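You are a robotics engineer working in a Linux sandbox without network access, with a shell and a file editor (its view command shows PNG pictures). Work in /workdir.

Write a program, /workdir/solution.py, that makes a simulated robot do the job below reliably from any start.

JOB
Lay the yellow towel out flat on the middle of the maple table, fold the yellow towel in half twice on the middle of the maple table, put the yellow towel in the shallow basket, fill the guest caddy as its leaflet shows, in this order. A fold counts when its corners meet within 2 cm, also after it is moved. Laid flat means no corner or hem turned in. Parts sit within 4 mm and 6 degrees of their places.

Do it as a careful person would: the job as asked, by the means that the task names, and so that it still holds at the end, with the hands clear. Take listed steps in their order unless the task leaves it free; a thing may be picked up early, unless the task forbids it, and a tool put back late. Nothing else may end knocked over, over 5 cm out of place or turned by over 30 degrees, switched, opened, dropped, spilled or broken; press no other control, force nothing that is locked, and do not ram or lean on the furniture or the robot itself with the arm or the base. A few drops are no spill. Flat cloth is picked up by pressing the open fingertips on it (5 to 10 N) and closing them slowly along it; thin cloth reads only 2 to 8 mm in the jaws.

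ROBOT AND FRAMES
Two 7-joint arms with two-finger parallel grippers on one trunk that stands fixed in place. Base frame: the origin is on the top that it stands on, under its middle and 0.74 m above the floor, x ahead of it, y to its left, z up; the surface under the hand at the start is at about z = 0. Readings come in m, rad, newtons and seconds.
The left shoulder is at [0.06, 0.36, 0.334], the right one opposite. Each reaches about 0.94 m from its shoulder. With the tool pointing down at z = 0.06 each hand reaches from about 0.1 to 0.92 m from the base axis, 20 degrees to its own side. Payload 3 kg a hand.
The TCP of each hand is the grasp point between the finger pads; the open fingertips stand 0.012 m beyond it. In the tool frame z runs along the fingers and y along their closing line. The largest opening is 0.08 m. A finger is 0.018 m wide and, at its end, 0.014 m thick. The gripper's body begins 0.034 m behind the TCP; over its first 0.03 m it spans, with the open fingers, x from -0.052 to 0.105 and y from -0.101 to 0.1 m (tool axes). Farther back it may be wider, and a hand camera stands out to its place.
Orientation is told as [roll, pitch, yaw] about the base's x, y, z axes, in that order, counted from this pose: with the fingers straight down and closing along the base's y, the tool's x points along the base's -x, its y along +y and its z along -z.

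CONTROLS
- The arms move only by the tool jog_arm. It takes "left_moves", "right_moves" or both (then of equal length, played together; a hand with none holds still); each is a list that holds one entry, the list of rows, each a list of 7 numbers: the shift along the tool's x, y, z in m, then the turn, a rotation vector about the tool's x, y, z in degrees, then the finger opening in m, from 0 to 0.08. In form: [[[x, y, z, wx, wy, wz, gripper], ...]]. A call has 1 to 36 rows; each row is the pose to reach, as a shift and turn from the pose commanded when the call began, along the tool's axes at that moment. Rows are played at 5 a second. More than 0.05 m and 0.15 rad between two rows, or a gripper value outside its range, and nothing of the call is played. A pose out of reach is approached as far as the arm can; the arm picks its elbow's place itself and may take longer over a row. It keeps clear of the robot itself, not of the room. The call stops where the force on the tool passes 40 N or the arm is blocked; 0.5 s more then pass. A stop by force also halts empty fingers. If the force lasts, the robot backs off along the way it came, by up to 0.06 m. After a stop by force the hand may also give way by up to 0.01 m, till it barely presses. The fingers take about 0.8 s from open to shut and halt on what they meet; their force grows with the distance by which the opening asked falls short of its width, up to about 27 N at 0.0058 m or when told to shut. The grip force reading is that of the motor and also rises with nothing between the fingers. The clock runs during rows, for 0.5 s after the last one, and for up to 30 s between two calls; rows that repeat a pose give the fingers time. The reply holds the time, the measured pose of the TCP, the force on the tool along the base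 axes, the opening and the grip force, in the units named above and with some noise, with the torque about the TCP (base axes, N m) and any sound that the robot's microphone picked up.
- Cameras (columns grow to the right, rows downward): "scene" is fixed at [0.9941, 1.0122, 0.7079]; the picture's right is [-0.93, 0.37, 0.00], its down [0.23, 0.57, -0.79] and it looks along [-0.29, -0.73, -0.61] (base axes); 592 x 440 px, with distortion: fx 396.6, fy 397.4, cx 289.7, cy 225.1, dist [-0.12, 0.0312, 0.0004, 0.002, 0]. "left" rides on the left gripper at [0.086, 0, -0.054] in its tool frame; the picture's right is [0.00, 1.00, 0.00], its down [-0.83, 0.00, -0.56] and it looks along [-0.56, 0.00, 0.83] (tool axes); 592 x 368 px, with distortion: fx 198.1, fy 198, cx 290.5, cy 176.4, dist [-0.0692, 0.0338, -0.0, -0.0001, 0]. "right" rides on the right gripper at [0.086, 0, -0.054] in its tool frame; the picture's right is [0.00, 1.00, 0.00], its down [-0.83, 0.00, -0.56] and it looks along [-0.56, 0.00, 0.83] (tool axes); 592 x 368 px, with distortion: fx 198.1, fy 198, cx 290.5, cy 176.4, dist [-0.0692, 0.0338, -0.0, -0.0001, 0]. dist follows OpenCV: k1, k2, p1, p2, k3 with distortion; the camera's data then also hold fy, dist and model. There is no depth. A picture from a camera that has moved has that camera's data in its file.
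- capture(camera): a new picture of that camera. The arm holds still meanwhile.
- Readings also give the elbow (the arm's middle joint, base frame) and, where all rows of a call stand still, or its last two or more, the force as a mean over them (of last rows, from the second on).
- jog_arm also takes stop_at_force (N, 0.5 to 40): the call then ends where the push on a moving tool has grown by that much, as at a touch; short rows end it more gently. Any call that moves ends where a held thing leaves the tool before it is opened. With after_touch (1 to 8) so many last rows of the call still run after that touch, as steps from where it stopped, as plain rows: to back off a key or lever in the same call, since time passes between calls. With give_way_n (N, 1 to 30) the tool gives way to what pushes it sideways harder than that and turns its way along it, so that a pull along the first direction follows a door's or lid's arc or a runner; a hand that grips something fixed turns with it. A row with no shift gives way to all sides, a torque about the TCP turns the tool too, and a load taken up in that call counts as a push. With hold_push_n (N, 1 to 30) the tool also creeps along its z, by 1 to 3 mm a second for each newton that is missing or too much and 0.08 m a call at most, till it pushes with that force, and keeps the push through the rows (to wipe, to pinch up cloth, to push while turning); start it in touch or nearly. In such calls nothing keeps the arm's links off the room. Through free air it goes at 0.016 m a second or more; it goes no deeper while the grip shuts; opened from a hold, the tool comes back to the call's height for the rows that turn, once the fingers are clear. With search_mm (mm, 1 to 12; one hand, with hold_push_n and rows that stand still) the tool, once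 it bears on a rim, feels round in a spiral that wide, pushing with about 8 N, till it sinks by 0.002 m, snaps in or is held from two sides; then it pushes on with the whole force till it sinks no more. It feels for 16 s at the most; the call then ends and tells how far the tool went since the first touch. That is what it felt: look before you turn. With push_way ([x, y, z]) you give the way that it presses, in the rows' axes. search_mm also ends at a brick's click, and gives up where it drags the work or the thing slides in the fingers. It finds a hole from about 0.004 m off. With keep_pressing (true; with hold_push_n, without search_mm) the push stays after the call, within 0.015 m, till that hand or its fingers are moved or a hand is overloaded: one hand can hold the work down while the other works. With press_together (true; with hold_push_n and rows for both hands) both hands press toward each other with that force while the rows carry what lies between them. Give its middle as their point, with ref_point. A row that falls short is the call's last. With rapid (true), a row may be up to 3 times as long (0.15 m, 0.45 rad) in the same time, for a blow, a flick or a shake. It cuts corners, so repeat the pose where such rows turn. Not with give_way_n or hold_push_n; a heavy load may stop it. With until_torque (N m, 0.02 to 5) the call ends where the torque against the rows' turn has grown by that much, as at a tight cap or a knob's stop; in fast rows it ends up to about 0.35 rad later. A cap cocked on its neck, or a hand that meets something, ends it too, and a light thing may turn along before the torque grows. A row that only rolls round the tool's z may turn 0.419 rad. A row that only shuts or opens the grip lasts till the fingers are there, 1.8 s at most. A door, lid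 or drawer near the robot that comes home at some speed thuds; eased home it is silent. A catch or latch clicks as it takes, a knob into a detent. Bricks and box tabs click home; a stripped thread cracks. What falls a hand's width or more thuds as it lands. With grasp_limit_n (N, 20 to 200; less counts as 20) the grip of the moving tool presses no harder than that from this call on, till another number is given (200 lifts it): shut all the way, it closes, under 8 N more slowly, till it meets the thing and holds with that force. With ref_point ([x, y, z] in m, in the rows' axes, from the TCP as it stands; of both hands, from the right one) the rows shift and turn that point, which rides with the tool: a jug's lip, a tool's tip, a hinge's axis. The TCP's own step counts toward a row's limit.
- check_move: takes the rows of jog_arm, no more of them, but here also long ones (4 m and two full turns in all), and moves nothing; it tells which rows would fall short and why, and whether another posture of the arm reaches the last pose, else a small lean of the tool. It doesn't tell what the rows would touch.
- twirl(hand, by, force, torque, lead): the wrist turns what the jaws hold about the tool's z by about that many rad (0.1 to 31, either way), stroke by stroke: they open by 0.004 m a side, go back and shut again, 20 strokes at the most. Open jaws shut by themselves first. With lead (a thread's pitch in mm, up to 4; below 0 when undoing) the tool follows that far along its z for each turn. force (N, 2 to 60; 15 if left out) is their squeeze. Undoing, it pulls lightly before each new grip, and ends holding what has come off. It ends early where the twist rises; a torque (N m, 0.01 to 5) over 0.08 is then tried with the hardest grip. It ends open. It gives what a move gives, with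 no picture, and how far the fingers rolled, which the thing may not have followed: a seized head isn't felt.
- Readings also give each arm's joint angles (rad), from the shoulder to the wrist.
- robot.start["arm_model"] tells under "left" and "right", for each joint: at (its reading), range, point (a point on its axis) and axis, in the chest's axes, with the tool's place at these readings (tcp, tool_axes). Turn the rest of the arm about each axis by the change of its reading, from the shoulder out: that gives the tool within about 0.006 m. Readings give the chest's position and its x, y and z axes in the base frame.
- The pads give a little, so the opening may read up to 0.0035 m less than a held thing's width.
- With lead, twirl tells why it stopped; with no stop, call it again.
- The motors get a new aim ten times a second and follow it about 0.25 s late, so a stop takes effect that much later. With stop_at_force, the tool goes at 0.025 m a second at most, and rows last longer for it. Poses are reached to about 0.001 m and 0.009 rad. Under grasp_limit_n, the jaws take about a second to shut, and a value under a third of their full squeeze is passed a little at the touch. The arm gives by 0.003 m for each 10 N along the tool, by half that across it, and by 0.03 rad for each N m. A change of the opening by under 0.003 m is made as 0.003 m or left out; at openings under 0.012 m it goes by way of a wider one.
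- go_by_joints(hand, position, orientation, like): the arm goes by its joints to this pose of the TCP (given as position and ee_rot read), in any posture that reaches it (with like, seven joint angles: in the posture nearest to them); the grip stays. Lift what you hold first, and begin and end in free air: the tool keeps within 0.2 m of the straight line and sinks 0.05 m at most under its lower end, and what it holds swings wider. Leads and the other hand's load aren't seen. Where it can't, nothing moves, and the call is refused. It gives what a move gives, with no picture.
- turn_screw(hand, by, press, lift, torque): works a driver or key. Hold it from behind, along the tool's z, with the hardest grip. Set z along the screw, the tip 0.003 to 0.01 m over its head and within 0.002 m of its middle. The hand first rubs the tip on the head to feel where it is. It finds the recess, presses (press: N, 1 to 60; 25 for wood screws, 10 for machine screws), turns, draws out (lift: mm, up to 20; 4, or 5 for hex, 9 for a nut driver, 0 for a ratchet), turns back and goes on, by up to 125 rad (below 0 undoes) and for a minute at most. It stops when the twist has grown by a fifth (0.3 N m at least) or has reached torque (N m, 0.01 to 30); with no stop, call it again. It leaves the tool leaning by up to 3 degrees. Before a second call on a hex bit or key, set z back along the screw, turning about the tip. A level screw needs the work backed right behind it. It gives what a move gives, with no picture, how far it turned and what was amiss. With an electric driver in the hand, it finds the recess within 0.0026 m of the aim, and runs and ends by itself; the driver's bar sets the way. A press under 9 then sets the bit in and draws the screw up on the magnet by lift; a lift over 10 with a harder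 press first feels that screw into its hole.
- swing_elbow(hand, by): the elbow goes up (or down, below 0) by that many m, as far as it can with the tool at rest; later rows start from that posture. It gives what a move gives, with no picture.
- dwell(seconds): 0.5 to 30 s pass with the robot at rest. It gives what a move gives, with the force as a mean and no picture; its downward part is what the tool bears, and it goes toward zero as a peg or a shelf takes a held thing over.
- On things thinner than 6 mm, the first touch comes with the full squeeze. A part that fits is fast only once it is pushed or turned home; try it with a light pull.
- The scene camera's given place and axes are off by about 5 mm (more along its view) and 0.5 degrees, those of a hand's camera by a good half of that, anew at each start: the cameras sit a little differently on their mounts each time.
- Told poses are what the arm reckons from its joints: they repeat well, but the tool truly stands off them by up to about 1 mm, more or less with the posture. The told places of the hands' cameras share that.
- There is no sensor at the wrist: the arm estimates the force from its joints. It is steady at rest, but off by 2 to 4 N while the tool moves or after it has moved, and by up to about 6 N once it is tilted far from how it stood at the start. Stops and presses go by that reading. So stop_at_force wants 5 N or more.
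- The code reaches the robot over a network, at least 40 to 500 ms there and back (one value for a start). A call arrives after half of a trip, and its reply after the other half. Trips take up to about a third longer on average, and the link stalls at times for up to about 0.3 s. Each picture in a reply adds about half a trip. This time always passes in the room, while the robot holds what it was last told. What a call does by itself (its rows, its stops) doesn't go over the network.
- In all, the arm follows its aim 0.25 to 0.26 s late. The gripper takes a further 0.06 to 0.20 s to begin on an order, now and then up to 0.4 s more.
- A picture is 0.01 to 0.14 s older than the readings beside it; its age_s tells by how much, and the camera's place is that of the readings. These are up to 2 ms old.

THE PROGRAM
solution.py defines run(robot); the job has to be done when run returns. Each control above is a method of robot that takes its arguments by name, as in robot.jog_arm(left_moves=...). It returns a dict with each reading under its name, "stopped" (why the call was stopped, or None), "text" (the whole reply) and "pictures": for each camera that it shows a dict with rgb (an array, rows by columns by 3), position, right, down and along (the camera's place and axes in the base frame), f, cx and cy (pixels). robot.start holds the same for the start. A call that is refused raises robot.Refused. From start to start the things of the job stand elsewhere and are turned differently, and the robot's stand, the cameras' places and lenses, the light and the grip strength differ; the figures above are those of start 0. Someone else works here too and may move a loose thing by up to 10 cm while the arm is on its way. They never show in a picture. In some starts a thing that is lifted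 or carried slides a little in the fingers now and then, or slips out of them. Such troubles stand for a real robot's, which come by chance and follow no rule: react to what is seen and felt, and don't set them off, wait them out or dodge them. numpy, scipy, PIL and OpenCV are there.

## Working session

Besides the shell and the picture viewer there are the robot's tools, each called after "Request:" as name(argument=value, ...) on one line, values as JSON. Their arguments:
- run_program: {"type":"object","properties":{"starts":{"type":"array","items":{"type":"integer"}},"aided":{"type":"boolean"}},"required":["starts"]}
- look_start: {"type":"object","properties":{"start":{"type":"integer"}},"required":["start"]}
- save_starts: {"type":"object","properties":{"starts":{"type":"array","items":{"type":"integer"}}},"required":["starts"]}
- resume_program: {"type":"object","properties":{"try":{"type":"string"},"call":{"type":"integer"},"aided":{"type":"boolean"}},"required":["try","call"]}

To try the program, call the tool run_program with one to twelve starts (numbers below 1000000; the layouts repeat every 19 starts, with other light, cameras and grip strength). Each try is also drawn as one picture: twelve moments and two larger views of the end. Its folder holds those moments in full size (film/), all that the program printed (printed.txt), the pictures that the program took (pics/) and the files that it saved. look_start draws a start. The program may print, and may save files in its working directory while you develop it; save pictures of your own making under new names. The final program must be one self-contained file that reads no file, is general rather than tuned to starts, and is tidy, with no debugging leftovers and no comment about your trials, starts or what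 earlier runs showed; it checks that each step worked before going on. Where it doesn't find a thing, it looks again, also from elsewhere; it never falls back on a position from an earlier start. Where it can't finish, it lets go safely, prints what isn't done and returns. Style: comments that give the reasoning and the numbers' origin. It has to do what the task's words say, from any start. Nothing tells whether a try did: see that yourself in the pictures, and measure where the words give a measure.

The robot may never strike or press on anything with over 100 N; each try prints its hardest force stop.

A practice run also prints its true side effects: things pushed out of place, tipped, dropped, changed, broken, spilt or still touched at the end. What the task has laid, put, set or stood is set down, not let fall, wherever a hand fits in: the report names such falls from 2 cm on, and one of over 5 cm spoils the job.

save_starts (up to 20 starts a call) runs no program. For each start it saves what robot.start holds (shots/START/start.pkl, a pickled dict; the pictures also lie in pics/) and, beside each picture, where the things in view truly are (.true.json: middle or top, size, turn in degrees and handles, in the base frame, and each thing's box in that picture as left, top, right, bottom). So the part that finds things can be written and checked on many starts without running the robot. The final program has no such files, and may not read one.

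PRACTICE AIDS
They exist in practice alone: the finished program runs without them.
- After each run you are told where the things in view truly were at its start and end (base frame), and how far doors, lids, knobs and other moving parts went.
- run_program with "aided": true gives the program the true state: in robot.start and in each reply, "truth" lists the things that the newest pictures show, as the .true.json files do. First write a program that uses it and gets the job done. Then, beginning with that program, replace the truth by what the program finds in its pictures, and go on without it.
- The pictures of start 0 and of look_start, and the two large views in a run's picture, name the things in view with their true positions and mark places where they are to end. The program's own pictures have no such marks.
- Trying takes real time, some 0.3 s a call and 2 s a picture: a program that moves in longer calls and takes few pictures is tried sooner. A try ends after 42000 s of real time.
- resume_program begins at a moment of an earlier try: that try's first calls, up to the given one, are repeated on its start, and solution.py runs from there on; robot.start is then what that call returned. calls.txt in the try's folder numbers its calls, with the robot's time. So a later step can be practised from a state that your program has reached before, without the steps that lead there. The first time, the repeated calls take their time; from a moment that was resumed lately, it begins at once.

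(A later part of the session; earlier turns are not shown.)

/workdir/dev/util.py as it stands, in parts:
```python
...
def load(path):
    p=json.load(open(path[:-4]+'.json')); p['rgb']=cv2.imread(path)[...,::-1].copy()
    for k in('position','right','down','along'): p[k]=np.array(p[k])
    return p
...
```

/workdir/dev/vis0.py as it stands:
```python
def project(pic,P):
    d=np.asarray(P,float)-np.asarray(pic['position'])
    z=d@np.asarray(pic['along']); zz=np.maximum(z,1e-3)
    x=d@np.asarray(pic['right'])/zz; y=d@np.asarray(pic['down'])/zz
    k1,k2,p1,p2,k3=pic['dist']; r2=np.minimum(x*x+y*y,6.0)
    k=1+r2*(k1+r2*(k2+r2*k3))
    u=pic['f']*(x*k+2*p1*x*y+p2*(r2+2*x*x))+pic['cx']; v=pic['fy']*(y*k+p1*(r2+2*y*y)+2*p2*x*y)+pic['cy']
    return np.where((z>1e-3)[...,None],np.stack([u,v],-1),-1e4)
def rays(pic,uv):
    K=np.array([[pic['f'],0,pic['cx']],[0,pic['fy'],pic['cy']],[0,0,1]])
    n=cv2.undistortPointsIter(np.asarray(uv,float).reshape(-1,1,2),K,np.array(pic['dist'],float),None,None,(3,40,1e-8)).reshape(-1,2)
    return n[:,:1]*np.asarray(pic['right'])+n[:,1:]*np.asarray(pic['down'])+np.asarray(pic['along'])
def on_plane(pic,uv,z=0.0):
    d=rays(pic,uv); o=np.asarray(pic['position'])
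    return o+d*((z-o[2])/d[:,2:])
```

```bash
cd /workdir; cat dev/cl0.py; cat dev/util.py; for f in e5 e7 e8; do echo "#### $f"; cat dev/$f.py; done
```

```text
SH={'left':np.array([0.06,0.36,0.334]),'right':np.array([0.06,-0.36,0.334])}
def leaned(h,p,R,limit=0.695):
    p=np.array(p,float); d=p-SH[h]; d[2]=0; d/=np.linalg.norm(d); ax=np.cross(d,[0,0,1])
    for th in range(0,80,2):
        Q=Rot.from_rotvec(ax*np.radians(th)).as_matrix()@R
        z=Q[:,2]; w=p-0.207*z; v=w-SH[h]; u=v-z*(v@z); u/=np.linalg.norm(u)
        if np.linalg.norm(v-0.088*u)<limit: break
    return Q
def W(h,p,yaw=0,g=None): return (np.array(p,float),leaned(h,p,rpy(0,0,yaw)),g)
def tw(b,tag=''):
    t=b.thing('yellow towel')
    print(tag,'t=%.1f'%b.last['time'],'wall %.0f'%(time.time()-T0),t and (t['own_corners'],t['lies_open'],t['top_z']),'w',b.width('left'),b.width('right'),'F',b.force('left'),b.force('right'),flush=True)
def yellow(rgb):
    l=np.log(cv2.GaussianBlur(rgb.astype(np.float32),(0,0),0.8)+8)
    return 2*l[...,1]-l[...,0]-l[...,2]
def towel_map(pic,z=0.004,res=0.002):
    X,Y=np.meshgrid(np.arange(0.2,0.8,res),np.arange(-0.5,0.8,res),indexing='ij')
    uv=project(pic,np.stack([X,Y,X*0+z],-1)).astype(np.float32)
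    m=(cv2.remap(yellow(pic['rgb']),uv[...,0],uv[...,1],cv2.INTER_LINEAR)>0.42).astype(np.uint8)
    m=cv2.morphologyEx(m,cv2.MORPH_OPEN,np.ones((2,2)))
    n,lab,st,_=cv2.connectedComponentsWithStats(m)
    m=lab==1+np.argmax(st[1:,4])
    return np.c_[X[m],Y[m]]
def view_pose(h,xy,height,yaw=0,tilt=20):
    R=Rot.from_euler('z',yaw,degrees=True).as_matrix()@rpy(0,tilt,0)
    return (np.array([xy[0],xy[1],height])-R@np.array([0.086,0,-0.054]),R,0.08)
def pinch(b,spots,opening=0.04,push=7,z0=0.03):
    """spots: {hand:(xy,yaw)}"""
    b.move({h:[W(h,[*xy,0.09],yaw,opening),W(h,[*xy,z0],yaw,opening)] for h,(xy,yaw) in spots.items()})
    b.move({h:[(np.r_[xy,0.019],None,None)] for h,(xy,yaw) in spots.items()},step=0.006)
    print('  before press',[ (b.pos(h),b.force(h)) for h in spots])
    paths={h:[(b.pos(h),b.rot(h),opening)]*5 for h in spots}
    rep=b.play(paths,hold_push_n=push)
    print('  pressed',[ (b.pos(h),b.force(h)) for h in spots],rep['text'][:200].split('time')[0])
    n=8
    paths={h:[(b.pos(h),b.rot(h),opening*(1-(i+1)/n)) for i in range(n)]+[(b.pos(h),b.rot(h),0)]*2 for h in spots}
    b.play(paths,hold_push_n=push)
    print('  closed',[ (b.pos(h),b.force(h),b.width(h)) for h in spots])
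def tip_of(pts,d):
    s=pts@d; tip=pts[s>s.max()-0.003].mean(0)
    for _ in range(2):
        near=pts[np.linalg.norm(pts-tip,axis=1)<0.05]; inward=near.mean(0)-tip; inward/=np.linalg.norm(inward)
        s=near@-inward; tip=near[s>s.max()-0.002].mean(0)
    return tip,inward
def yaw_across(inward,near=0):
    a=np.degrees(np.arctan2(inward[1],inward[0]))
    return (a-near+90)%180-90+near
def ang(v): return np.degrees(np.arctan2(v[1],v[0]))
def unit(v): return np.asarray(v,float)/np.linalg.norm(v)
def yaw_of(R): return ang(np.array([R[1,1],-R[0,1]]))
def near_yaw(a,near,period=180): return (a-near+period/2)%period-period/2+near
def pinch2(b,spots,push=6,zc=0.017):
    """spots: {hand:(xy,yaw,opening)}"""
    b.move({h:[W(h,[*xy,0.08],yaw,o),W(h,[*xy,zc+0.012],yaw,o),W(h,[*xy,zc],yaw,o)] for h,(xy,yaw,o) in spots.items()},turn=0.14)
    n=5
    paths={h:[(b.pos(h),b.rot(h),o)]*3+[(b.pos(h),b.rot(h),o*(1-(i+1)/n)) for i in range(n)] for h,(xy,yaw,o) in spots.items()}
    t=b.last['time']; f=[(b.pos(h),b.force(h)) for h in spots]
    b.play(paths,hold_push_n=push)
    print('  closed %.1fs'%(b.last['time']-t),f,[ (b.pos(h),b.force(h),b.width(h)) for h in spots])
def both(b,pts,yaws,**kw):
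    return b.move({h:[W(h,p[i],yaws[i]) for p in pts] for i,h in enumerate(('left','right'))},turn=0.14,**kw)
def corners(b): return np.array(b.thing('yellow towel')['own_corners'])
def inward_at(pts,c,r=0.04):
    near=pts[np.linalg.norm(pts-c[:2],axis=1)<r]; return unit(near.mean(0)-c[:2]),len(near)*4e-6/(np.pi*r*r)
def taut(b,x,yc,z,yaws,d0,d1):
    both(b,[([x,yc+d0/2,z],[x,yc-d0/2,z])],yaws)
    t=b.last['time']
    rep=both(b,[([x,yc+d1/2,z],[x,yc-d1/2,z])],yaws,step=0.01,stop_at_force=5)
    d=np.linalg.norm(b.pos('left')-b.pos('right'))
    print('taut',d,'%.1fs'%(b.last['time']-t),b.force('left'),b.force('right'),b.width('left'),b.width('right'))
    return d
def lay(b,yc,d,xe,sgn,yaws,L=0.26,drag=0.06,ze=0.025):
    P=lambda x,z:([x,yc+d/2,z],[x,yc-d/2,z])
    x0=xe-sgn*(L+drag)
    both(b,[P(x0,L+0.04),P(x0+sgn*0.03,L),P(xe-sgn*0.03,ze+0.015),P(xe,ze)],yaws,step=0.03,hold=0)
def release(b,hands,g=0.04,d=(0,0,0.08)):
    b.move({h:[(None,None,g),(None,None,g),(b.pos(h)+np.array(d),None,g)] for h in hands},step=0.025)
def top_look(b,xc,yc,tag):
    b.move({'left':[view_pose('left',[xc,yc+0.1],0.36)],'right':[view_pose('right',[xc,yc-0.14],0.36)]},turn=0.14,step=0.045)
    p=b.cap('left'); b.cap('right'); tw(b,tag); return p
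def try_pinch(b,h,tip,inw,yaw,variants):
    for inset,o,push in variants:
        pinch2(b,{h:(tip[:2]+inset*inw,yaw,o)},push=push); b.cap(h); tw(b,'pinch %s'%((inset,o,push),))
        if b.width(h)>0.0012: return True
        b.go(h,b.pos(h)+[0,0,0.04])
    return False
from scipy import ndimage
def towel_mask(rgb):
    y=yellow(rgb); base=np.median(y[:220][(y[:220]>-0.15)&(y[:220]<0.35)])
    lab,n=ndimage.label(y>base+0.33)
    if n==0: return None
    cnt=np.bincount(lab[y>base+0.5],minlength=n+1); cnt[0]=0
    if cnt.max()<40: return None
    return ndimage.binary_fill_holes(lab==cnt.argmax())
def outline(pic,z=0.005,step=0.002):
    m=towel_mask(pic['rgb'])
    big=cv2.resize(cv2.GaussianBlur(m.astype(np.float32),(0,0),0.7),None,fx=3,fy=3,interpolation=cv2.INTER_LINEAR)>0.5
    c=max(cv2.findContours(big.astype(np.uint8),cv2.RETR_EXTERNAL,cv2.CHAIN_APPROX_NONE)[0],key=len)[:,0]
    d=rays(pic,(c-1)/3.0); d[:,2]=np.minimum(d[:,2],-0.15); o=np.asarray(pic['position'])
    P=(o+d*((z-o[2])/d[:,2:]))[:,:2]
    P=ndimage.gaussian_filter1d(P,2,axis=0,mode='wrap')
    if cv2.contourArea(P.astype(np.float32),True)<0: P=P[::-1]
    P=np.r_[P,P[:1]]; s=np.r_[0,np.cumsum(np.linalg.norm(np.diff(P,axis=0),axis=1))]
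    t=np.arange(0,s[-1],step)
    return np.c_[np.interp(t,s,P[:,0]),np.interp(t,s,P[:,1])]
def tips(P):
    """convex points of the outline: (xy, inward, angle, crookedness)"""
    def opening(k):
        a=np.roll(P,k,0)-P; c=np.roll(P,-k,0)-P
        return np.degrees(np.arctan2(c[:,0]*a[:,1]-c[:,1]*a[:,0],(a*c).sum(1)))%360
    o=(opening(6)+opening(12))/2; out=[]
    for i in np.nonzero((o==ndimage.minimum_filter1d(o,15,mode='wrap'))&(o<140))[0]:
        side=[P[(i+s*np.arange(3,21))%len(P)] for s in(-1,1)]
        d=[unit(q[-4:].mean(0)-q[:4].mean(0)) for q in side]
        crook=max(np.abs((q-q.mean(0))@[-e[1],e[0]]).max() for q,e in zip(side,d))
        out.append((P[i],unit(d[0]+d[1]),np.degrees(np.arccos(d[0]@d[1])),crook))
    return out
def trailing(P,d):
    i=np.argmax(P@d); T=[t for t in tips(P) if t[0]@d>P[i]@d-0.012]
    if T: t=min(T,key=lambda t:abs(t[2]-85)); return t[0],t[1]
    return P[i],unit(P[(i+15)%len(P)]+P[i-15]-2*P[i])
def hang_length(b,h='left'):
    pic=b.cap('right'); m=towel_mask(pic['rgb']); p=b.pos(h)
    v,u=np.nonzero(m); d=rays(pic,np.c_[u,v]); o=np.asarray(pic['position'])
    n=unit(np.r_[(p-o)[:2],0]); Q=o+d*(((p-o)@n)/(d@n))[:,None]
    return p[2]-np.percentile(Q[:,2],0.1)
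def side_view(xc,y):
    R=Rot.from_euler('x',50,degrees=True).as_matrix()@rpy(0,25,0)
    return (np.array([xc,y,0.27])-R@np.array([0.086,0,-0.054]),R,0.08)
def trail(b,xc,yc,yaw):
    y0=yc-0.13
    b.move({'left':[W('left',b.pos('left')+[0,0,0.12],yaw),W('left',[xc,y0,0.51],yaw)],'right':[(None,),side_view(xc,y0-0.33)]},step=0.045,turn=0.14,hold=2)
    L=hang_length(b); tw(b,'hang L=%.3f'%L)
    ye=min(yc+0.22,y0+0.07+L-0.06); ze=max(0.06,L-(ye-y0-0.07))
    b.move({'left':[W('left',[xc,y0,L+0.01],yaw),W('left',[xc,y0+0.04,L-0.015],yaw),W('left',[xc,ye,ze],yaw)],'right':[(None,),(None,),view_pose('right',[xc,yc-0.10],0.28)]},step=0.035,turn=0.14)
    P=outline(b.cap('right')); tip,inw=trailing(P,np.array([0,-1.0])); tw(b,'trail tip %s %s'%(tip,inw))
    return L,tip,inw
def pinch2(b,spots,push=9,zc=0.017):
    rep=b.move({h:[W(h,[*xy,0.08],yaw,o),W(h,[*xy,zc+0.012],yaw,o),W(h,[*xy,zc],yaw,o)] for h,(xy,yaw,o) in spots.items()},turn=0.14)
    if rep['stopped'] or any(np.linalg.norm(b.pos(h)[:2]-spots[h][0])>0.01 for h in spots): raise SystemError('blocked')
    n=int(max(s[2] for s in spots.values())/0.005)
    paths={h:[(b.pos(h),b.rot(h),o)]*3+[(b.pos(h),b.rot(h),o*(1-(i+1)/n)) for i in range(n)] for h,(xy,yaw,o) in spots.items()}
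    t=b.last['time']; f=[(b.pos(h)[2],b.force(h)[2]) for h in spots]
    b.play(paths,hold_push_n=push)
    print('  closed %.1fs'%(b.last['time']-t),np.array(f).ravel(),np.array([(b.pos(h)[2],b.force(h)[2],b.width(h)) for h in spots]).ravel())
def side_view(xc,y):
    R=Rot.from_euler('x',55,degrees=True).as_matrix()@rpy(0,25,0)
    return (np.array([xc,y,0.24])-R@np.array([0.086,0,-0.054]),R,0.08)
def trail(b,xc,yc,yaw):
    y0=yc-0.16
    b.move({'left':[W('left',b.pos('left')+[0,0,0.12],yaw),W('left',[xc-0.03,y0,0.57],yaw)],'right':[(None,),side_view(xc,y0-0.36)]},step=0.048,turn=0.14,hold=1)
    L=hang_length(b); tw(b,'hang L=%.3f'%L)
    b.move({'left':[W('left',[xc-0.03,y0,L+0.035],yaw),W('left',[xc,y0+0.28,L-0.10],yaw),W('left',[xc,y0+0.40,max(0.08,L-0.22)],yaw)],'right':[(None,),(None,),view_pose('right',[xc,yc-0.12],0.28)]},step=0.04,turn=0.14)
    P=outline(b.cap('right')); tip,inw=trailing(P,np.array([0,-1.0])); tw(b,'trail tip %s %s'%(tip,inw))
    return L,tip,inw
def tw(b,tag=''):
    t=b.thing('yellow towel')
    print(tag,'t=%.0f/%.0f'%(b.last['time'],time.time()-T0),t and str((np.array(t['own_corners'])*1000).round().astype(int).tolist()).replace(' ',''),t and t['lies_open'],'w',b.width('left'),b.width('right'),flush=True)
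def tips(P):
    """convex points of the outline: (xy, inward, angle, crookedness, sides)"""
    def opening(k):
        a=np.roll(P,k,0)-P; c=np.roll(P,-k,0)-P
        return np.degrees(np.arctan2(c[:,0]*a[:,1]-c[:,1]*a[:,0],(a*c).sum(1)))%360
    o=(opening(6)+opening(12))/2; out=[]
    for i in np.nonzero((o==ndimage.minimum_filter1d(o,15,mode='wrap'))&(o<140))[0]:
        side=[P[(i+s*np.arange(3,21))%len(P)] for s in(-1,1)]
        d=[unit(q[-4:].mean(0)-q[:4].mean(0)) for q in side]
        crook=max(np.abs((q-q.mean(0))@[-e[1],e[0]]).max() for q,e in zip(side,d))
        out.append((P[i],unit(d[0]+d[1]),np.degrees(np.arccos(d[0]@d[1])),crook,d))
    return out
def pinch3(b,spots,push=8,zc=0.018,rate=0.005):
    """spots: {hand:(xy,yaw,opening)}"""
    rep=b.move({h:[W(h,[*xy,0.06],yaw,o),W(h,[*xy,zc+0.010],yaw,o),W(h,[*xy,zc],yaw,o)] for h,(xy,yaw,o) in spots.items()},turn=0.14)
    if rep['stopped'] or any(np.linalg.norm(b.pos(h)[:2]-spots[h][0])>0.01 for h in spots): raise SystemError('blocked')
    n=int(max(s[2] for s in spots.values())/rate)
    paths={h:[(b.pos(h),b.rot(h),o)]*3+[(b.pos(h),b.rot(h),o*(1-(i+1)/n)) for i in range(n)] for h,(xy,yaw,o) in spots.items()}
    t=b.last['time']; f=[(b.pos(h)[2],b.force(h)[2]) for h in spots]
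    b.play(paths,hold_push_n=push)
    print('  closed %.1fs'%(b.last['time']-t),np.array(f).ravel(),np.array([(b.pos(h)[2],b.force(h)[2],b.width(h)) for h in spots]).ravel())
def unpinch(b,hands,g=0.05,up=0.07):
    b.move({h:[(None,None,g),(b.pos(h)+[0,0,up],None,g)] for h in hands},step=0.035)
_tw=tw
def tw(b,tag=''):
    b.cap('scene'); _tw(b,tag)
def run(robot):
    global T0; T0=time.time()
    try: run2(robot)
    except SystemError as e: print(e)
def RX(a): return Rot.from_euler('x',a,degrees=True).as_matrix()
def RY(a): return Rot.from_euler('y',a,degrees=True).as_matrix()
def RZ(a): return Rot.from_euler('z',a,degrees=True).as_matrix()
def squeeze(b,hands,o,push=9,rate=0.007,way=None):
    kw=dict(hold_push_n=push)
    if way is not None: kw['push_way']=[float(v) for v in way]
    t=b.last['time']; first=3
    for k in range(5):
        n=max(1,int(o/rate))
        rep=b.play({h:[(b.pos(h),b.rot(h),o)]*first+[(b.pos(h),b.rot(h),o*(1-(i+1)/n)) for i in range(n)] for h in hands},**kw)
        if not rep['stopped']: break
        o=max(b.width(h) for h in hands); first=0
    print('  closed %.1fs'%(b.last['time']-t),np.array([(b.pos(h)[2],b.force(h)[2],b.width(h)) for h in hands]).ravel())
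def seq(ps): return {h:[p[h] for p in ps] for h in('left','right')}
def side(x,yl,yr,z,g=0.0,pitch=0,lean=5):
    return {'right':(np.array([x,yr,z]),RY(pitch)@rpy(0,-lean,90),g),'left':(np.array([x,yl,z]),RY(pitch)@rpy(0,-lean,-90),g)}
def look(b,tag):
    b.move({'right':[W('right',[0.5,-0.05,0.3],45)],'left':[view_pose('left',[0.53,0.24],0.22,-90)]},turn=0.14); b.cap('left'); tw(b,tag)
import json,cv2,numpy as np,glob,os,pickle
exec(open('/workdir/dev/vis0.py').read())
def load(path):
    p=json.load(open(path[:-4]+'.json')); p['rgb']=cv2.imread(path)[...,::-1].copy()
    for k in('position','right','down','along'): p[k]=np.array(p[k])
    return p
def truth(s):
    seen={}
    for c in ['scene','left','right']:
        for t in json.load(open(f'/workdir/shots/{s}/pics/000_{c}.true.json'))['things']: seen[t['name']]=t
    return seen
def grid(ims,cols):
    h=max(i.shape[0] for i in ims); w=max(i.shape[1] for i in ims)
    ims=[cv2.copyMakeBorder(i,0,h-i.shape[0],0,w-i.shape[1],0) for i in ims]
    while len(ims)%cols: ims.append(ims[0]*0)
    return np.vstack([np.hstack(ims[i:i+cols]) for i in range(0,len(ims),cols)])
def run_pics(d,cam=None):
    return [load(f) for f in sorted(glob.glob(f'/workdir/runs/{d}/pics/*.png')) if not os.path.basename(f).startswith('000') and (cam is None or cam in f)]
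def seen(d): return json.load(open(f'/workdir/runs/{d}/seen.json'))
DATA=[os.path.basename(os.path.dirname(f)) for f in sorted(glob.glob('/workdir/runs/03[89]*/seen.json'))]
def rect_view(p,c,yaw,z,w,h,res):
    U,V=np.meshgrid(np.arange(-w,w,res),np.arange(h,-h,-res)); a=np.radians(yaw)
    uv=project(p,np.stack([c[0]+U*np.cos(a)-V*np.sin(a),c[1]+U*np.sin(a)+V*np.cos(a),U*0+z],-1)).astype(np.float32)
    return cv2.remap(p['rgb'][...,::-1].copy(),uv[...,0],uv[...,1],cv2.INTER_CUBIC)
def note(*a): print(*a)
#### e5
def run(robot):
    global T0; T0=time.time()
    try: run2(robot)
    except SystemError as e: print(e)
def run2(robot):
    b=Bot(robot); V=[(0.028,0.045,9),(0.035,0.055,10)]
    yc=b.thing('middle of the maple table')['top'][1]-0.015; xc=0.56
    b.move({'left':[view_pose('left',[0.53,yc],0.27)],'right':[W('right',[0.5,yc-0.38,0.3],0,0.08)]},step=0.045,turn=0.14)
    P=outline(b.cap('left'),0.015); T=tips(P)
    tip,inw,_,_=min(T,key=lambda t:abs(t[2]-85)+4000*t[3])
    y0=near_yaw(ang(inw),0)
    if not try_pinch(b,'left',tip,inw,y0,[(0.018,0.055,7),(0.03,0.06,8)]): return
    L,tip,inw=trail(b,xc,yc,np.clip(y0,-60,60))
    b.move({'left':[([xc,yc+0.17,0.08],None,None),(None,None,0.05),(None,None,0.05),([xc,yc+0.12,0.17],None,0.05)],'right':[W('right',[0.5,yc-0.42,0.3]),(None,),(None,),(None,)]},step=0.045,turn=0.14)
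    y0=near_yaw(ang(inw),30)
    if not try_pinch(b,'left',tip,inw,y0,V): return
    offL=y0-ang(inw)
    L,tip,inw=trail(b,xc,yc,np.clip(y0,-60,60))
    if L<0.40: return
    y1=near_yaw(ang(inw),-30)
    if not try_pinch(b,'right',tip,inw,y1,V): return
    yaws=(near_yaw(-90+offL,-30),near_yaw(90+y1-ang(inw),30))
    b.move({'left':[(b.pos('left')+[0,0,0.05],None,None)],'right':[(b.pos('right')+[0,0,0.12],None,None)]})
    d=taut(b,0.45,yc,0.30,yaws,0.39,0.47)-0.03; b.cap('scene'); tw(b,'W')
    P2=lambda x,z:([x,yc+d/2,z],[x,yc-d/2,z])
    both(b,[P2(0.42,0.26),P2(0.52,0.18),P2(0.63,0.09),P2(0.67,0.05)],yaws,step=0.035)
    release(b,('right',))
    b.move({'right':[view_pose('right',[0.56,yc-0.08],0.30)]},turn=0.14)
    P=outline(b.cap('right')); tw(b,'W seen'); T=tips(P)
    c=corners(b); A=int(np.argmin(np.linalg.norm(c-b.pos('left'),axis=1))); D={0:1,1:0,2:3,3:2}[A]
    tip,inw,_,_=min(T,key=lambda t:np.linalg.norm(t[0]-c[D,:2])); print('D',c[D],tip)
    if np.linalg.norm(tip-c[D,:2])>0.03 or np.linalg.norm(tip-b.pos('left')[:2])<0.25: return
    y1=near_yaw(ang(inw),0); offR=y1-ang(inw)
    if not try_pinch(b,'right',tip,inw,y1,V): return
    yaws=(near_yaw(-135+offL,0),near_yaw(135+offR,0))
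    b.move({'left':[(b.pos('left')+[0,0,0.1],None,None)],'right':[(b.pos('right')+[0,0,0.1],None,None)]})
    d=taut(b,0.45,yc,0.33,yaws,0.31,0.39); b.cap('scene'); tw(b,'taut')
    lay(b,yc,d-0.012,0.69,1,yaws); tw(b,'lay'); release(b,('left','right'),d=(0.03,0,0.08))
    top_look(b,0.57,yc,'flat?')
#### e7
def run(robot):
    global T0; T0=time.time()
    try: run2(robot)
    except SystemError as e: print(e)
def shake(b,d,n=2):
    paths={h:[] for h in('left','right')}
    for h in paths:
        p,R=b.pos(h),b.rot(h)
        for k in range(n): paths[h]+=[(p+d,R,0),(p+d,R,0),(p,R,0),(p,R,0)]
    b.play(paths,rapid=True)
def run2(robot):
    b=Bot(robot); yc=0.265
    if b.last['time']>90:
        b.move({'left':[(b.pos('left')+[0.06,-0.01,0.05],None,None)],'right':[(b.pos('right')+[0.06,0.01,0.05],None,None)]})
        shake(b,np.array([0,0,0.12])); b.cap('scene'); tw(b,'shake z')
        shake(b,np.array([0.12,0,0])); b.cap('scene'); tw(b,'shake x')
        d=0.378; yaws=(-45,90)
    else:
        release(b,('left',))
        b.move({'left':[view_pose('left',[0.54,yc+0.05],0.30)]},turn=0.14)
        P=outline(b.cap('left')); tw(b,'W seen'); T=tips(P)
        c=corners(b); D=3
        tip,inw,_,_,sd=min(T,key=lambda t:np.linalg.norm(t[0]-c[D,:2])); print('D',c[D],tip,sd)
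        sd.sort(key=lambda d:-d@(b.pos('right')[:2]-tip)); ul,us=sd
        y1=near_yaw(ang(us),-45); print(y1)
        pinch3(b,{'left':(tip+0.030*ul+0.016*us,y1,0.046)}); b.cap('left'); tw(b,'pinch')
        yaws=(0,45)
        b.move({'left':[(b.pos('left')+[0,0,0.1],None,None)],'right':[(b.pos('right')+[0,0,0.1],None,None)]}); b.cap('left'); tw(b,'lift')
        d=taut(b,0.45,yc,0.33,yaws,0.31,0.39); b.cap('scene'); b.cap('right'); b.cap('left'); tw(b,'taut')
    lay(b,yc,d-0.012,0.67,1,yaws); b.cap('right'); b.cap('left');tw(b,'lay'); release(b,('left','right'),g=0.05,d=(0.0,0,0.08))
    top_look(b,0.57,yc,'flat?')
#### e8
def run(robot):
    global T0; T0=time.time()
    try: run2(robot)
    except SystemError as e: print(e)
def unpinch(b,hands,g=0.05,up=0.07):
    b.move({h:[(None,None,g),(b.pos(h)+[0,0,up],None,g)] for h in hands},step=0.035)
def run2(robot):
    b=Bot(robot); yc=0.265
    c=corners(b)[:,:2]; L,R=c[0],c[1]; ul=unit(L-R); us=np.array([ul[1],-ul[0]])
    yaw=near_yaw(ang(us),0)
    pinch3(b,{'left':(L-0.030*ul+0.015*us,yaw,0.046),'right':(R+0.030*ul+0.015*us,yaw,0.046)},rate=0.009); b.cap('left'); b.cap('right'); tw(b,'pinch')
    b.move({h:[(b.pos(h)+[0.02,0,0.08],None,None)] for h in('left','right')})
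    P=lambda x,z,d=0.335:([x,yc+d/2,z],[x,yc-d/2,z])
    both(b,[P(0.60,0.24),P(0.72,0.33),P(0.75,0.31)],(0,0),hold=3); b.cap('scene'); tw(b,'hang')
    both(b,[P(0.72,0.27),P(0.48,0.045),P(0.45,0.022)],(0,0),step=0.03); b.cap('left'); b.cap('right'); tw(b,'lay')
    unpinch(b,('left','right')); top_look(b,0.54,yc,'flat?')
    c=corners(b)[:,:2]; L=(c[0]+c[3])/2; R=(c[1]+c[2])/2; ul=unit(L-R)
    pinch3(b,{'left':(L-0.018*ul,near_yaw(ang(ul),90),0.05),'right':(R+0.018*ul,near_yaw(ang(ul),-90),0.05)},rate=0.009); b.cap('left'); b.cap('right'); tw(b,'pinch mid')
    b.move({h:[(b.pos(h)+[0,0,0.17],None,None)] for h in('left','right')},hold=2); b.cap('scene');  b.cap('left'); tw(b,'hang mid')
    d=np.linalg.norm(b.pos('left')-b.pos('right'))
    both(b,[P(0.44,0.17,d),P(0.47,0.135,d),P(0.61,0.04,d),P(0.63,0.026,d)],(90,-90),step=0.025); b.cap('left'); b.cap('right'); tw(b,'lay mid')
    unpinch(b,('left','right')); top_look(b,0.54,yc,'fold1?')
```

```bash
cd /workdir; for f in e17 e18 e24 e25 e27; do echo "#### $f"; cat dev/$f.py; done; cat dev/base0.py | head -120; ls runs
```

```text
#### e17
def pair(x,y,z,d,lean,roll=0,g=0.0):
    return {'right':(np.array([x-d/2,y,z]),RX(roll)@rpy(0,-lean,0),g),'left':(np.array([x+d/2,y,z]),RX(roll)@rpy(0,-lean,180),g)}
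def seq(ps): return {h:[p[h] for p in ps] for h in('left','right')}
def side(x,yl,yr,z,g=0.0,pitch=0):
    return {'right':(np.array([x,yr,z]),RY(pitch)@rpy(0,0,90),g),'left':(np.array([x,yl,z]),RY(pitch)@rpy(0,0,-90),g)}
def run2(robot):
    b=Bot(robot); tw(b); c=corners(b)[:,:2]; x,y=c.mean(0); d=0.236; lean=10
    b.move({'left':[([0.66,0.42,0.24],rpy(0,0,-90),0.05),([0.69,y+0.03,0.12],rpy(0,-lean,180),0.05)],'right':[([0.45,0.1,0.24],rpy(0,0,0),0.05),([0.44,y-0.03,0.12],rpy(0,-lean,0),0.05)]},turn=0.14)
    b.move(seq([pair(x,y,z,d,lean,g=0.05) for z in(0.06,0.028,0.018)]),turn=0.14)
    if b.pos('left')[2]>0.04: return
    squeeze(b,('left','right'),0.05,push=8,way=b.rot('right').T@[0,0,-1.0]); tw(b,'pinch')
    x-=0.02
    b.move(seq([pair(x,y,0.10,d,lean),pair(x,y-0.03,0.225,d,lean)]),hold=1); tw(b,'hang')
    L=0.210; y0=0.05
    b.move(seq([pair(x,y0,0.235,d,lean)]),hold=2); tw(b,'hang')
    b.move(seq([pair(x,y0+h,z,d,lean,r) for h,z,r in [(0,L+0.006,0),(0.09,L-0.008,0),(0.15,L-0.035,0),(0.27,0.05,8),(0.29,0.028,10)]]),step=0.03); tw(b,'lay1')
    unpinch(b,('left','right'))
    b.move({'right':[([0.42,0.2,0.2],None,None),W('right',[0.5,-0.05,0.3],45)],'left':[([0.66,0.36,0.2],None,None),view_pose('left',[0.55,0.24],0.26,-90)]},turn=0.14); b.cap('left'); tw(b,'fold1?')
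#### e18
def seq(ps): return {h:[p[h] for p in ps] for h in('left','right')}
def side(x,yl,yr,z,g=0.0,pitch=0,lean=5):
    return {'right':(np.array([x,yr,z]),RY(pitch)@rpy(0,-lean,90),g),'left':(np.array([x,yl,z]),RY(pitch)@rpy(0,-lean,-90),g)}
def look(b,tag):
    b.move({'right':[W('right',[0.5,-0.05,0.3],45)],'left':[view_pose('left',[0.53,0.24],0.22,-90)]},turn=0.14); b.cap('left'); tw(b,tag)
def run2(robot):
    b=Bot(robot); tw(b); c=corners(b)[:,:2]; x=c[:,0].mean(); yr=c[:,1].max()+0.018; yl=c[:,1].mean()+0.208-0.022; o=0.056
    b.move(seq([side(x,yl+0.03,yr-0.05,0.15,o)]+[side(x,yl,yr,z,o) for z in(0.06,0.033,0.023)]),turn=0.14)
    if b.pos('left')[2]>0.04: return
    squeeze(b,('left','right'),o,push=9); b.cap('left'); b.cap('right'); tw(b,'pinch')
    L=0.139
    b.move(seq([side(x,yl,yr,0.16)]),hold=1); b.cap('left'); b.cap('right'); tw(b,'hang')
    x0=0.68
    b.move(seq([side(x0,yl,yr,0.16)]),hold=2); tw(b,'hang')
    b.move(seq([side(x0-h,yl,yr,z,0,r) for h,z,r in [(0,L+0.006,0),(0.08,L-0.006,-8),(0.13,L-0.026,-15),(0.22,0.05,-22),(0.24,0.036,-22)]]),step=0.025); b.cap('left'); b.cap('right'); tw(b,'lay2')
    unpinch(b,('left','right')); look(b,'fold2?')
#### e24
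def run2(robot):
    b=Bot(robot); yl=b.pos('left')[1]-0.01; yr=b.pos('right')[1]-0.01; ln=10
    prof=[(0.745,0.155,25),(0.745,0.07,25),(0.70,0.04,20),(0.64,0.032,15),(0.53,0.032,10)]
    b.move(seq([side(0.58,yl,yr,0.16,0,-10,ln),side(0.745,yl,yr,0.16,0,-25,ln)]),hold=2,turn=0.14); tw(b,'hang')
    b.move(seq([side(x,yl,yr,z,0,-r,ln) for x,z,r in prof[:3]]),step=0.025,turn=0.14); tw(b,'edge'); print(b.last['right_elbow'])
    b.move(seq([side(x,yl,yr,z,0,-r,ln) for x,z,r in prof[3:]]),step=0.025,turn=0.14); b.cap('right'); b.cap('left'); tw(b,'lay2')
    b.move(seq([side(0.53,yl,yr,0.034,0.045,-10),side(0.52,yl,yr,0.10,0.045,0)]),turn=0.14); b.cap('right'); look(b,'fold2?')
    c=corners(b)[:,:2]; x=c[:,0].mean()-0.066; y=c[:,1].mean()+0.208-0.026; R=RX(-8)@rpy(0,0,0)
    b.move({'left':[([x,y,0.07],R,0.07),([x,y,0.035],R,0.07),([x,y,0.028],R,0.07)]},turn=0.14); b.cap('left')
    squeeze(b,('left',),0.07); b.cap('left'); tw(b,'pinch')
    b.move({'left':[([x,y+0.04,0.085],None,None),([0.49,0.58,0.085],None,None)]},step=0.025); b.cap('left'); tw(b,'rim')
    b.move({'left':[([0.49,0.66,0.085],None,None),([0.49,0.71,0.06],None,None),([0.49,0.715,0.04],None,None)]},step=0.02); tw(b,'in')
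    b.move({'left':[([0.49,0.70,0.04],None,0.045),([0.49,0.70,0.11],None,0.045),view_pose('left',[0.50,0.63],0.22)]},turn=0.14); b.cap('left'); tw(b,'end')
#### e25
def run2(robot):
    b=Bot(robot); tw(b); c=corners(b)[:,:2]
    x=c[:,0].mean()-0.136+0.026; y=c[:,1].mean()+0.104
    Q=lambda a,r=-8: RZ(a)@RX(r)@rpy(0,0,0)
    travel(b,"left",[x,y,0.15],Q(90))
    b.move({"left":[([x,y,0.07],Q(90),0.07),([x,y,0.035],Q(90),0.07),([x,y,0.028],Q(90),0.07)]},turn=0.14); b.cap('left')
    squeeze(b,('left',),0.07); b.cap('left'); tw(b,'pinch')
    b.move({'left':[([x,y,0.06],None,None),([x+0.05,y,0.16],None,None)]},step=0.025,hold=1); b.cap('left'); b.cap('right'); tw(b,'hang')
    xb,yb=0.489,0.637
    b.move({'left':[([xb,yb-0.17,0.16],Q(3),None),([xb,yb-0.14,0.135],Q(3),None)]},step=0.03,turn=0.14,hold=1); b.cap('left'); tw(b,'turned')
    b.move({'left':[([xb,yb-0.08,0.11],None,None),([xb,yb-0.01,0.08],None,None)]},step=0.02); b.cap('left'); tw(b,'rim')
    b.move({'left':[([xb,yb+0.05,0.065],None,None),([xb,yb+0.07,0.04],None,None)]},step=0.02); b.cap('left'); tw(b,'in')
    b.move({'left':[([xb,yb+0.06,0.04],None,0.045),([xb,yb+0.06,0.11],None,0.045),view_pose('left',[xb,yb],0.22)]},turn=0.14); b.cap('left'); tw(b,'end')
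#### e27
def run2(robot):
    b=Bot(robot); tw(b)
    xb,yb=0.489,0.637
    b.move({'left':[([xb,yb-0.003,0.08],None,None)]},step=0.02); tw(b,'a')
    b.move({'left':[([xb,yb+0.015,0.05],None,None)]},step=0.02); tw(b,'b')
    b.move({'left':[([xb,yb+0.03,0.036],None,None)]},step=0.02); b.cap('left'); tw(b,'in')
    b.move({'left':[([xb,yb+0.04,0.04],None,0.055),([xb,yb+0.04,0.11],None,0.055),view_pose('left',[xb-0.1,yb-0.03],0.16)]},turn=0.14); b.cap('left'); tw(b,'end')
import time, json, pickle
import numpy as np, cv2
from scipy.spatial.transform import Rotation as Rot, Slerp
np.set_printoptions(precision=4, suppress=True, linewidth=160)
DOWN = np.diag([-1.0, 1.0, -1.0])
def rpy(r=0,p=0,y=0):
    return Rot.from_euler('xyz',[r,p,y],degrees=True).as_matrix()@DOWN
class Bot:
    def __init__(s, robot):
        s.r=robot; s.last=robot.start; s.grip={h:robot.start[h+'_grip_width'] for h in('left','right')}
        for h in s.grip:
            if s.grip[h]<0.015: s.grip[h]=0.0
        s.truth=robot.start.get('truth')
    def note(s,rep):
        if 'left_position' in rep: s.last=rep
        if rep.get('truth'): s.truth=rep['truth']
        return rep
    def pos(s,h): return np.array(s.last[h+'_position'])
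    def rot(s,h): return Rot.from_euler('xyz',s.last[h+'_ee_rot']).as_matrix()@DOWN
    def force(s,h): return np.array(s.last[h+'_contact_force'])
    def width(s,h): return s.last[h+'_grip_width']
    def rows(s,h,poses):
        p0,R0=s.pos(h),s.rot(h)
        return [[*map(float,R0.T@(p-p0)),*map(float,np.degrees(Rot.from_matrix(R0.T@R).as_rotvec())),float(np.clip(g,0,0.08))] for p,R,g in poses]
    def play(s,paths,**kw):
        n=len(next(iter(paths.values())))
        for i in range(0,n,36):
            rep=s.note(s.r.jog_arm(**{h+'_moves':[s.rows(h,p[i:i+36])] for h,p in paths.items()},**kw))
            for h,p in paths.items(): s.grip[h]=p[i:i+36][-1][2]
            if rep['stopped']: print('stopped',rep['stopped'][:70]); break
            if not kw and any(np.linalg.norm(s.pos(h)-p[i:i+36][-1][0])>0.012 for h,p in paths.items()): raise SystemError('short: '+rep['text'][:300])
        return rep
    def move(s,way,step=0.04,turn=0.12,hold=0,**kw):
        """way: {hand:[(p,R,g),...]} None keeps"""
        cur={h:(s.pos(h),s.rot(h),s.grip[h]) for h in way}; paths={h:[] for h in way}
        for k in range(len(next(iter(way.values())))):
            tg={}; n=1
            for h in way:
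                w=list(way[h][k])+[None]*3
                tg[h]=tuple(cur[h][i] if w[i] is None else (np.array(w[i],float) if i<2 else w[i]) for i in range(3))
                n=max(n,int(np.ceil(np.linalg.norm(tg[h][0]-cur[h][0])/step)),int(np.ceil(Rot.from_matrix(cur[h][1].T@tg[h][1]).magnitude()/turn)))
            for h in way:
                rv=Rot.from_matrix(cur[h][1].T@tg[h][1]).as_rotvec()
                for i in range(1,n+1):
                    t=i/n
                    paths[h].append((cur[h][0]+t*(tg[h][0]-cur[h][0]),cur[h][1]@Rot.from_rotvec(rv*t).as_matrix(),cur[h][2]+t*(tg[h][2]-cur[h][2])))
                cur[h]=tg[h]
        for h in way: paths[h]+=[paths[h][-1]]*hold
        return s.play(paths,**kw)
    def go(s,h,p=None,R=None,g=None,**kw): return s.move({h:[(p,R,g)]},**kw)
    def cap(s,c):
        rep=s.note(s.r.capture(camera=c)); return rep['pictures'][c]
    def thing(s,name):
        t=s.truth
        if isinstance(t,dict): t=t['things']
        for x in t:
            if x['name']==name: return x
002_start3
003_start3
005_start11
005_start18
006_start11
007_start11
008_start11
009_start11
009_start12
009_start18
009_start2
009_start3
009_start4
010_start11
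011_start11
012_start11
013_start11
014_start11
015_start11
016_start11
017_start11
018_start11
019_start11
020_start11
021_start11
022_start11
023_start11
024_start11
025_start11
026_start11
027_start11
028_start11
029_start11
030_start11
031_start11
032_start11
033_start11
034_start11
035_start11
036_start11
037_start11
038_start190
038_start191
038_start192
038_start193
038_start194
038_start195
038_start196
038_start197
038_start198
038_start199
039_start203
039_start205
039_start206
039_start207
039_start214
040_start190
040_start191
041_start190
041_start191
041_start192
041_start193
041_start194
041_start196
041_start205
041_start206
042_start191
042_start192
042_start206
042_start214
043_start192
043_start214
043_start300
043_start301
043_start302
043_start303
043_start304
043_start305
044_start302
045_start302
```

```bash
cd /workdir; cat dev/layouts.py; ls v | head -80; ls shots | head -50; cat dev/vis0.py
```

```text
import json,cv2,numpy as np
tiles=[]
for s in range(19):
    seen={}
    for c in ['scene','left','right']:
        for t in json.load(open(f'shots/{s}/pics/000_{c}.true.json'))['things']: seen[t['name']]=t
    S=300; im=np.full((270,450,3),255,np.uint8)
    P=lambda x,y:(int((y+0.65)*S),int((x+0.1)*S))
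    cv2.line(im,P(0.74,-1),P(0.74,1),(0,0,0))
    for y in(-.36,.36): cv2.circle(im,P(0.06,y),30,(0,0,0)); cv2.circle(im,P(0.06,y),240,(200,200,200))
    ext={}
    for n,t in seen.items():
        if n in('shallow basket','gray toiletry tray','bamboo guest caddy','guest caddy leaflet','small wash tub'):
            b=cv2.boxPoints(((t['centre'][0],t['centre'][1]),tuple(t['size'][:2]),t['yaw']+(90 if n=='shallow basket' else 0)*0))
            if n=='shallow basket': b=cv2.boxPoints(((t['centre'][0],t['centre'][1]),tuple(t['size'][:2]),t['yaw']))
            ext[n]=b
            cv2.polylines(im,[np.array([P(*p) for p in b])],True,(0,0,200))
    y0=seen['middle of the maple table']['top'][1]
    lo=max(ext['gray toiletry tray'][:,1].max(),ext['bamboo guest caddy'][:,1].max()); hi=ext['shallow basket'][:,1].min()
    cv2.rectangle(im,P(0.31,(lo+hi)/2-.14),P(0.71,(lo+hi)/2+.14),(0,200,200),1)
    cv2.putText(im,f'{s} w={hi-lo:.3f}',(3,15),0,0.5,0)
    lf=ext.get('guest caddy leaflet')
    print(s,y0,'lane %.3f %.3f w %.3f'%(lo,hi,hi-lo),'leaflet xmax,ymax',None if lf is None else lf.max(0).round(3))
    tiles.append(im)
tiles.append(tiles[0]*0)
cv2.imwrite('v/a.png',np.vstack([np.hstack(tiles[i:i+4]) for i in range(0,20,4)]))
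a.png
b.png
dish.png
lefts.png
scenes0.png
scenes1.png
scenes2.png
0
1
10
11
119
12
120
121
122
123
124
125
126
127
128
129
13
130
131
132
133
134
135
136
137
138
14
15
16
17
18
2
3
4
5
6
7
8
9
def project(pic,P):
    d=np.asarray(P,float)-np.asarray(pic['position'])
    z=d@np.asarray(pic['along']); zz=np.maximum(z,1e-3)
    x=d@np.asarray(pic['right'])/zz; y=d@np.asarray(pic['down'])/zz
    k1,k2,p1,p2,k3=pic['dist']; r2=np.minimum(x*x+y*y,6.0)
    k=1+r2*(k1+r2*(k2+r2*k3))
    u=pic['f']*(x*k+2*p1*x*y+p2*(r2+2*x*x))+pic['cx']; v=pic['fy']*(y*k+p1*(r2+2*y*y)+2*p2*x*y)+pic['cy']
    return np.where((z>1e-3)[...,None],np.stack([u,v],-1),-1e4)
def rays(pic,uv):
    K=np.array([[pic['f'],0,pic['cx']],[0,pic['fy'],pic['cy']],[0,0,1]])
    n=cv2.undistortPointsIter(np.asarray(uv,float).reshape(-1,1,2),K,np.array(pic['dist'],float),None,None,(3,40,1e-8)).reshape(-1,2)
    return n[:,:1]*np.asarray(pic['right'])+n[:,1:]*np.asarray(pic['down'])+np.asarray(pic['along'])
def on_plane(pic,uv,z=0.0):
    d=rays(pic,uv); o=np.asarray(pic['position'])
    return o+d*((z-o[2])/d[:,2:])
```

View /workdir/start0/pics/000_scene.png

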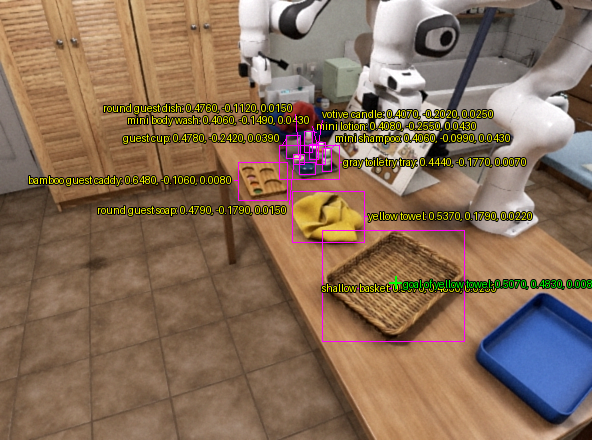

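```bash
cd /workdir; cat > dev/lay2.py <<'E'
import json,cv2,numpy as np
def truth(s):
    seen={}
    for c in ['scene','left','right']:
        for t in json.load(open(f'/workdir/shots/{s}/pics/000_{c}.true.json'))['things']: seen[t['name']]=t
    return seen
if __name__=='__main__':
  for s in range(19):
    t=truth(s); y0=t['middle of the maple table']['top'][1]
    f=lambda n:'(%.3f,%.3f,%4.0f)'%(*t[n]['centre'][:2],t[n]['yaw']) if n in t else '-'
    print('%2d %.2f'%(s,y0),'bk',f('shallow basket'),'tub',f('small wash tub'),'tray',f('gray toiletry tray'),'cad',f('bamboo guest caddy'),'lf',f('guest caddy leaflet'))
  t=truth(0)
  for n in t: print(n,t[n].get('size'),t[n].get('centre'))
E
python3 dev/lay2.py; python3 dev/layouts.py >/dev/null
```

```text
 0 0.18 bk (0.507,0.483, 110) tub - tray (0.444,-0.177,  91) cad (0.648,-0.106, -94) lf -
 1 0.28 bk (0.512,0.521,  81) tub - tray (0.453,-0.099,  78) cad (0.651,0.011,  82) lf -
 2 0.28 bk (0.494,0.623, 108) tub - tray (0.452,-0.072,  90) cad (0.632,-0.130, -99) lf (0.216,0.035,  98)
 3 0.18 bk (0.534,0.545, 103) tub (0.350,-0.452,  90) tray (0.460,-0.170,  93) cad (0.636,-0.131, -83) lf (0.198,-0.076,  98)
 4 0.23 bk (0.522,0.573,  80) tub - tray (0.450,-0.140,  96) cad (0.633,-0.095,  95) lf -
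 5 0.33 bk (0.484,0.580,  95) tub (0.350,-0.302,  90) tray (0.445,-0.027,  95) cad (0.635,0.047,-103) lf (0.198,0.057,  85)
 6 0.08 bk (0.529,0.389, 107) tub (0.350,-0.552,  90) tray (0.445,-0.270,  90) cad (0.640,-0.317, -95) lf (0.247,-0.148,  87)
 7 0.18 bk (0.478,0.440,  95) tub - tray (0.445,-0.170,  90) cad (0.606,-0.073,  88) lf -
 8 0.18 bk (0.499,0.412, 100) tub (0.350,-0.452,  90) tray (0.447,-0.189,  82) cad (0.655,-0.199,-104) lf (0.211,-0.046,  97)
 9 0.33 bk (0.531,0.569,  88) tub - tray (0.448,-0.020,  95) cad (0.631,-0.008, 100) lf -
10 0.28 bk (0.548,0.574,  87) tub - tray (0.458,-0.087,  78) cad (0.648,-0.005, -79) lf (0.226,0.007,  93)
11 0.28 bk (0.489,0.637,  93) tub - tray (0.447,-0.087,  95) cad (0.644,-0.125,  87) lf -
12 0.18 bk (0.524,0.508,  95) tub - tray (0.438,-0.176,  90) cad (0.611,-0.205, -86) lf -
13 0.18 bk (0.546,0.413,  87) tub (0.350,-0.452,  90) tray (0.445,-0.170,  90) cad (0.634,-0.148, 111) lf -
14 0.28 bk (0.479,0.561,  94) tub - tray (0.451,-0.091,  93) cad (0.636,-0.047, 105) lf (0.192,0.005,  88)
15 -0.12 bk (0.512,0.164,  80) tub (0.350,-0.752,  90) tray (0.456,-0.473,  99) cad (0.650,-0.441,  85) lf (0.235,-0.405,  89)
16 0.28 bk (0.525,0.553,  65) tub - tray (0.445,-0.070,  90) cad (0.637,-0.123,-179) lf (0.205,0.037,  93)
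17 0.18 bk (0.504,0.428,  61) tub - tray (0.457,-0.174,  88) cad (0.637,-0.166,  92) lf -
18 0.18 bk (0.511,0.521,  78) tub - tray (0.445,-0.170,  90) cad (0.628,-0.178,-102) lf -
yellow towel None [0.537, 0.179, 0.022]
middle of the maple table [1.0, 0.56] None
towel basket [0.2, 0.27] None
bamboo guest caddy [0.2, 0.124, 0.015] [0.648, -0.106, 0.008]
mini shampoo [0.03, 0.03, 0.078] [0.406, -0.099, 0.043]
mini lotion [0.03, 0.03, 0.078] [0.408, -0.255, 0.043]
mini body wash [0.03, 0.03, 0.078] [0.406, -0.149, 0.043]
votive candle [0.042, 0.042, 0.042] [0.407, -0.202, 0.025]
round guest dish [0.056, 0.056, 0.022] [0.476, -0.112, 0.015]
guest cup [0.05, 0.05, 0.07] [0.478, -0.242, 0.039]
round guest soap [0.041, 0.041, 0.022] [0.479, -0.179, 0.015]
gray toiletry tray [0.22, 0.15, 0.014] [0.444, -0.177, 0.007]
shallow basket [0.236, 0.306, 0.046] [0.507, 0.483, 0.023]
```

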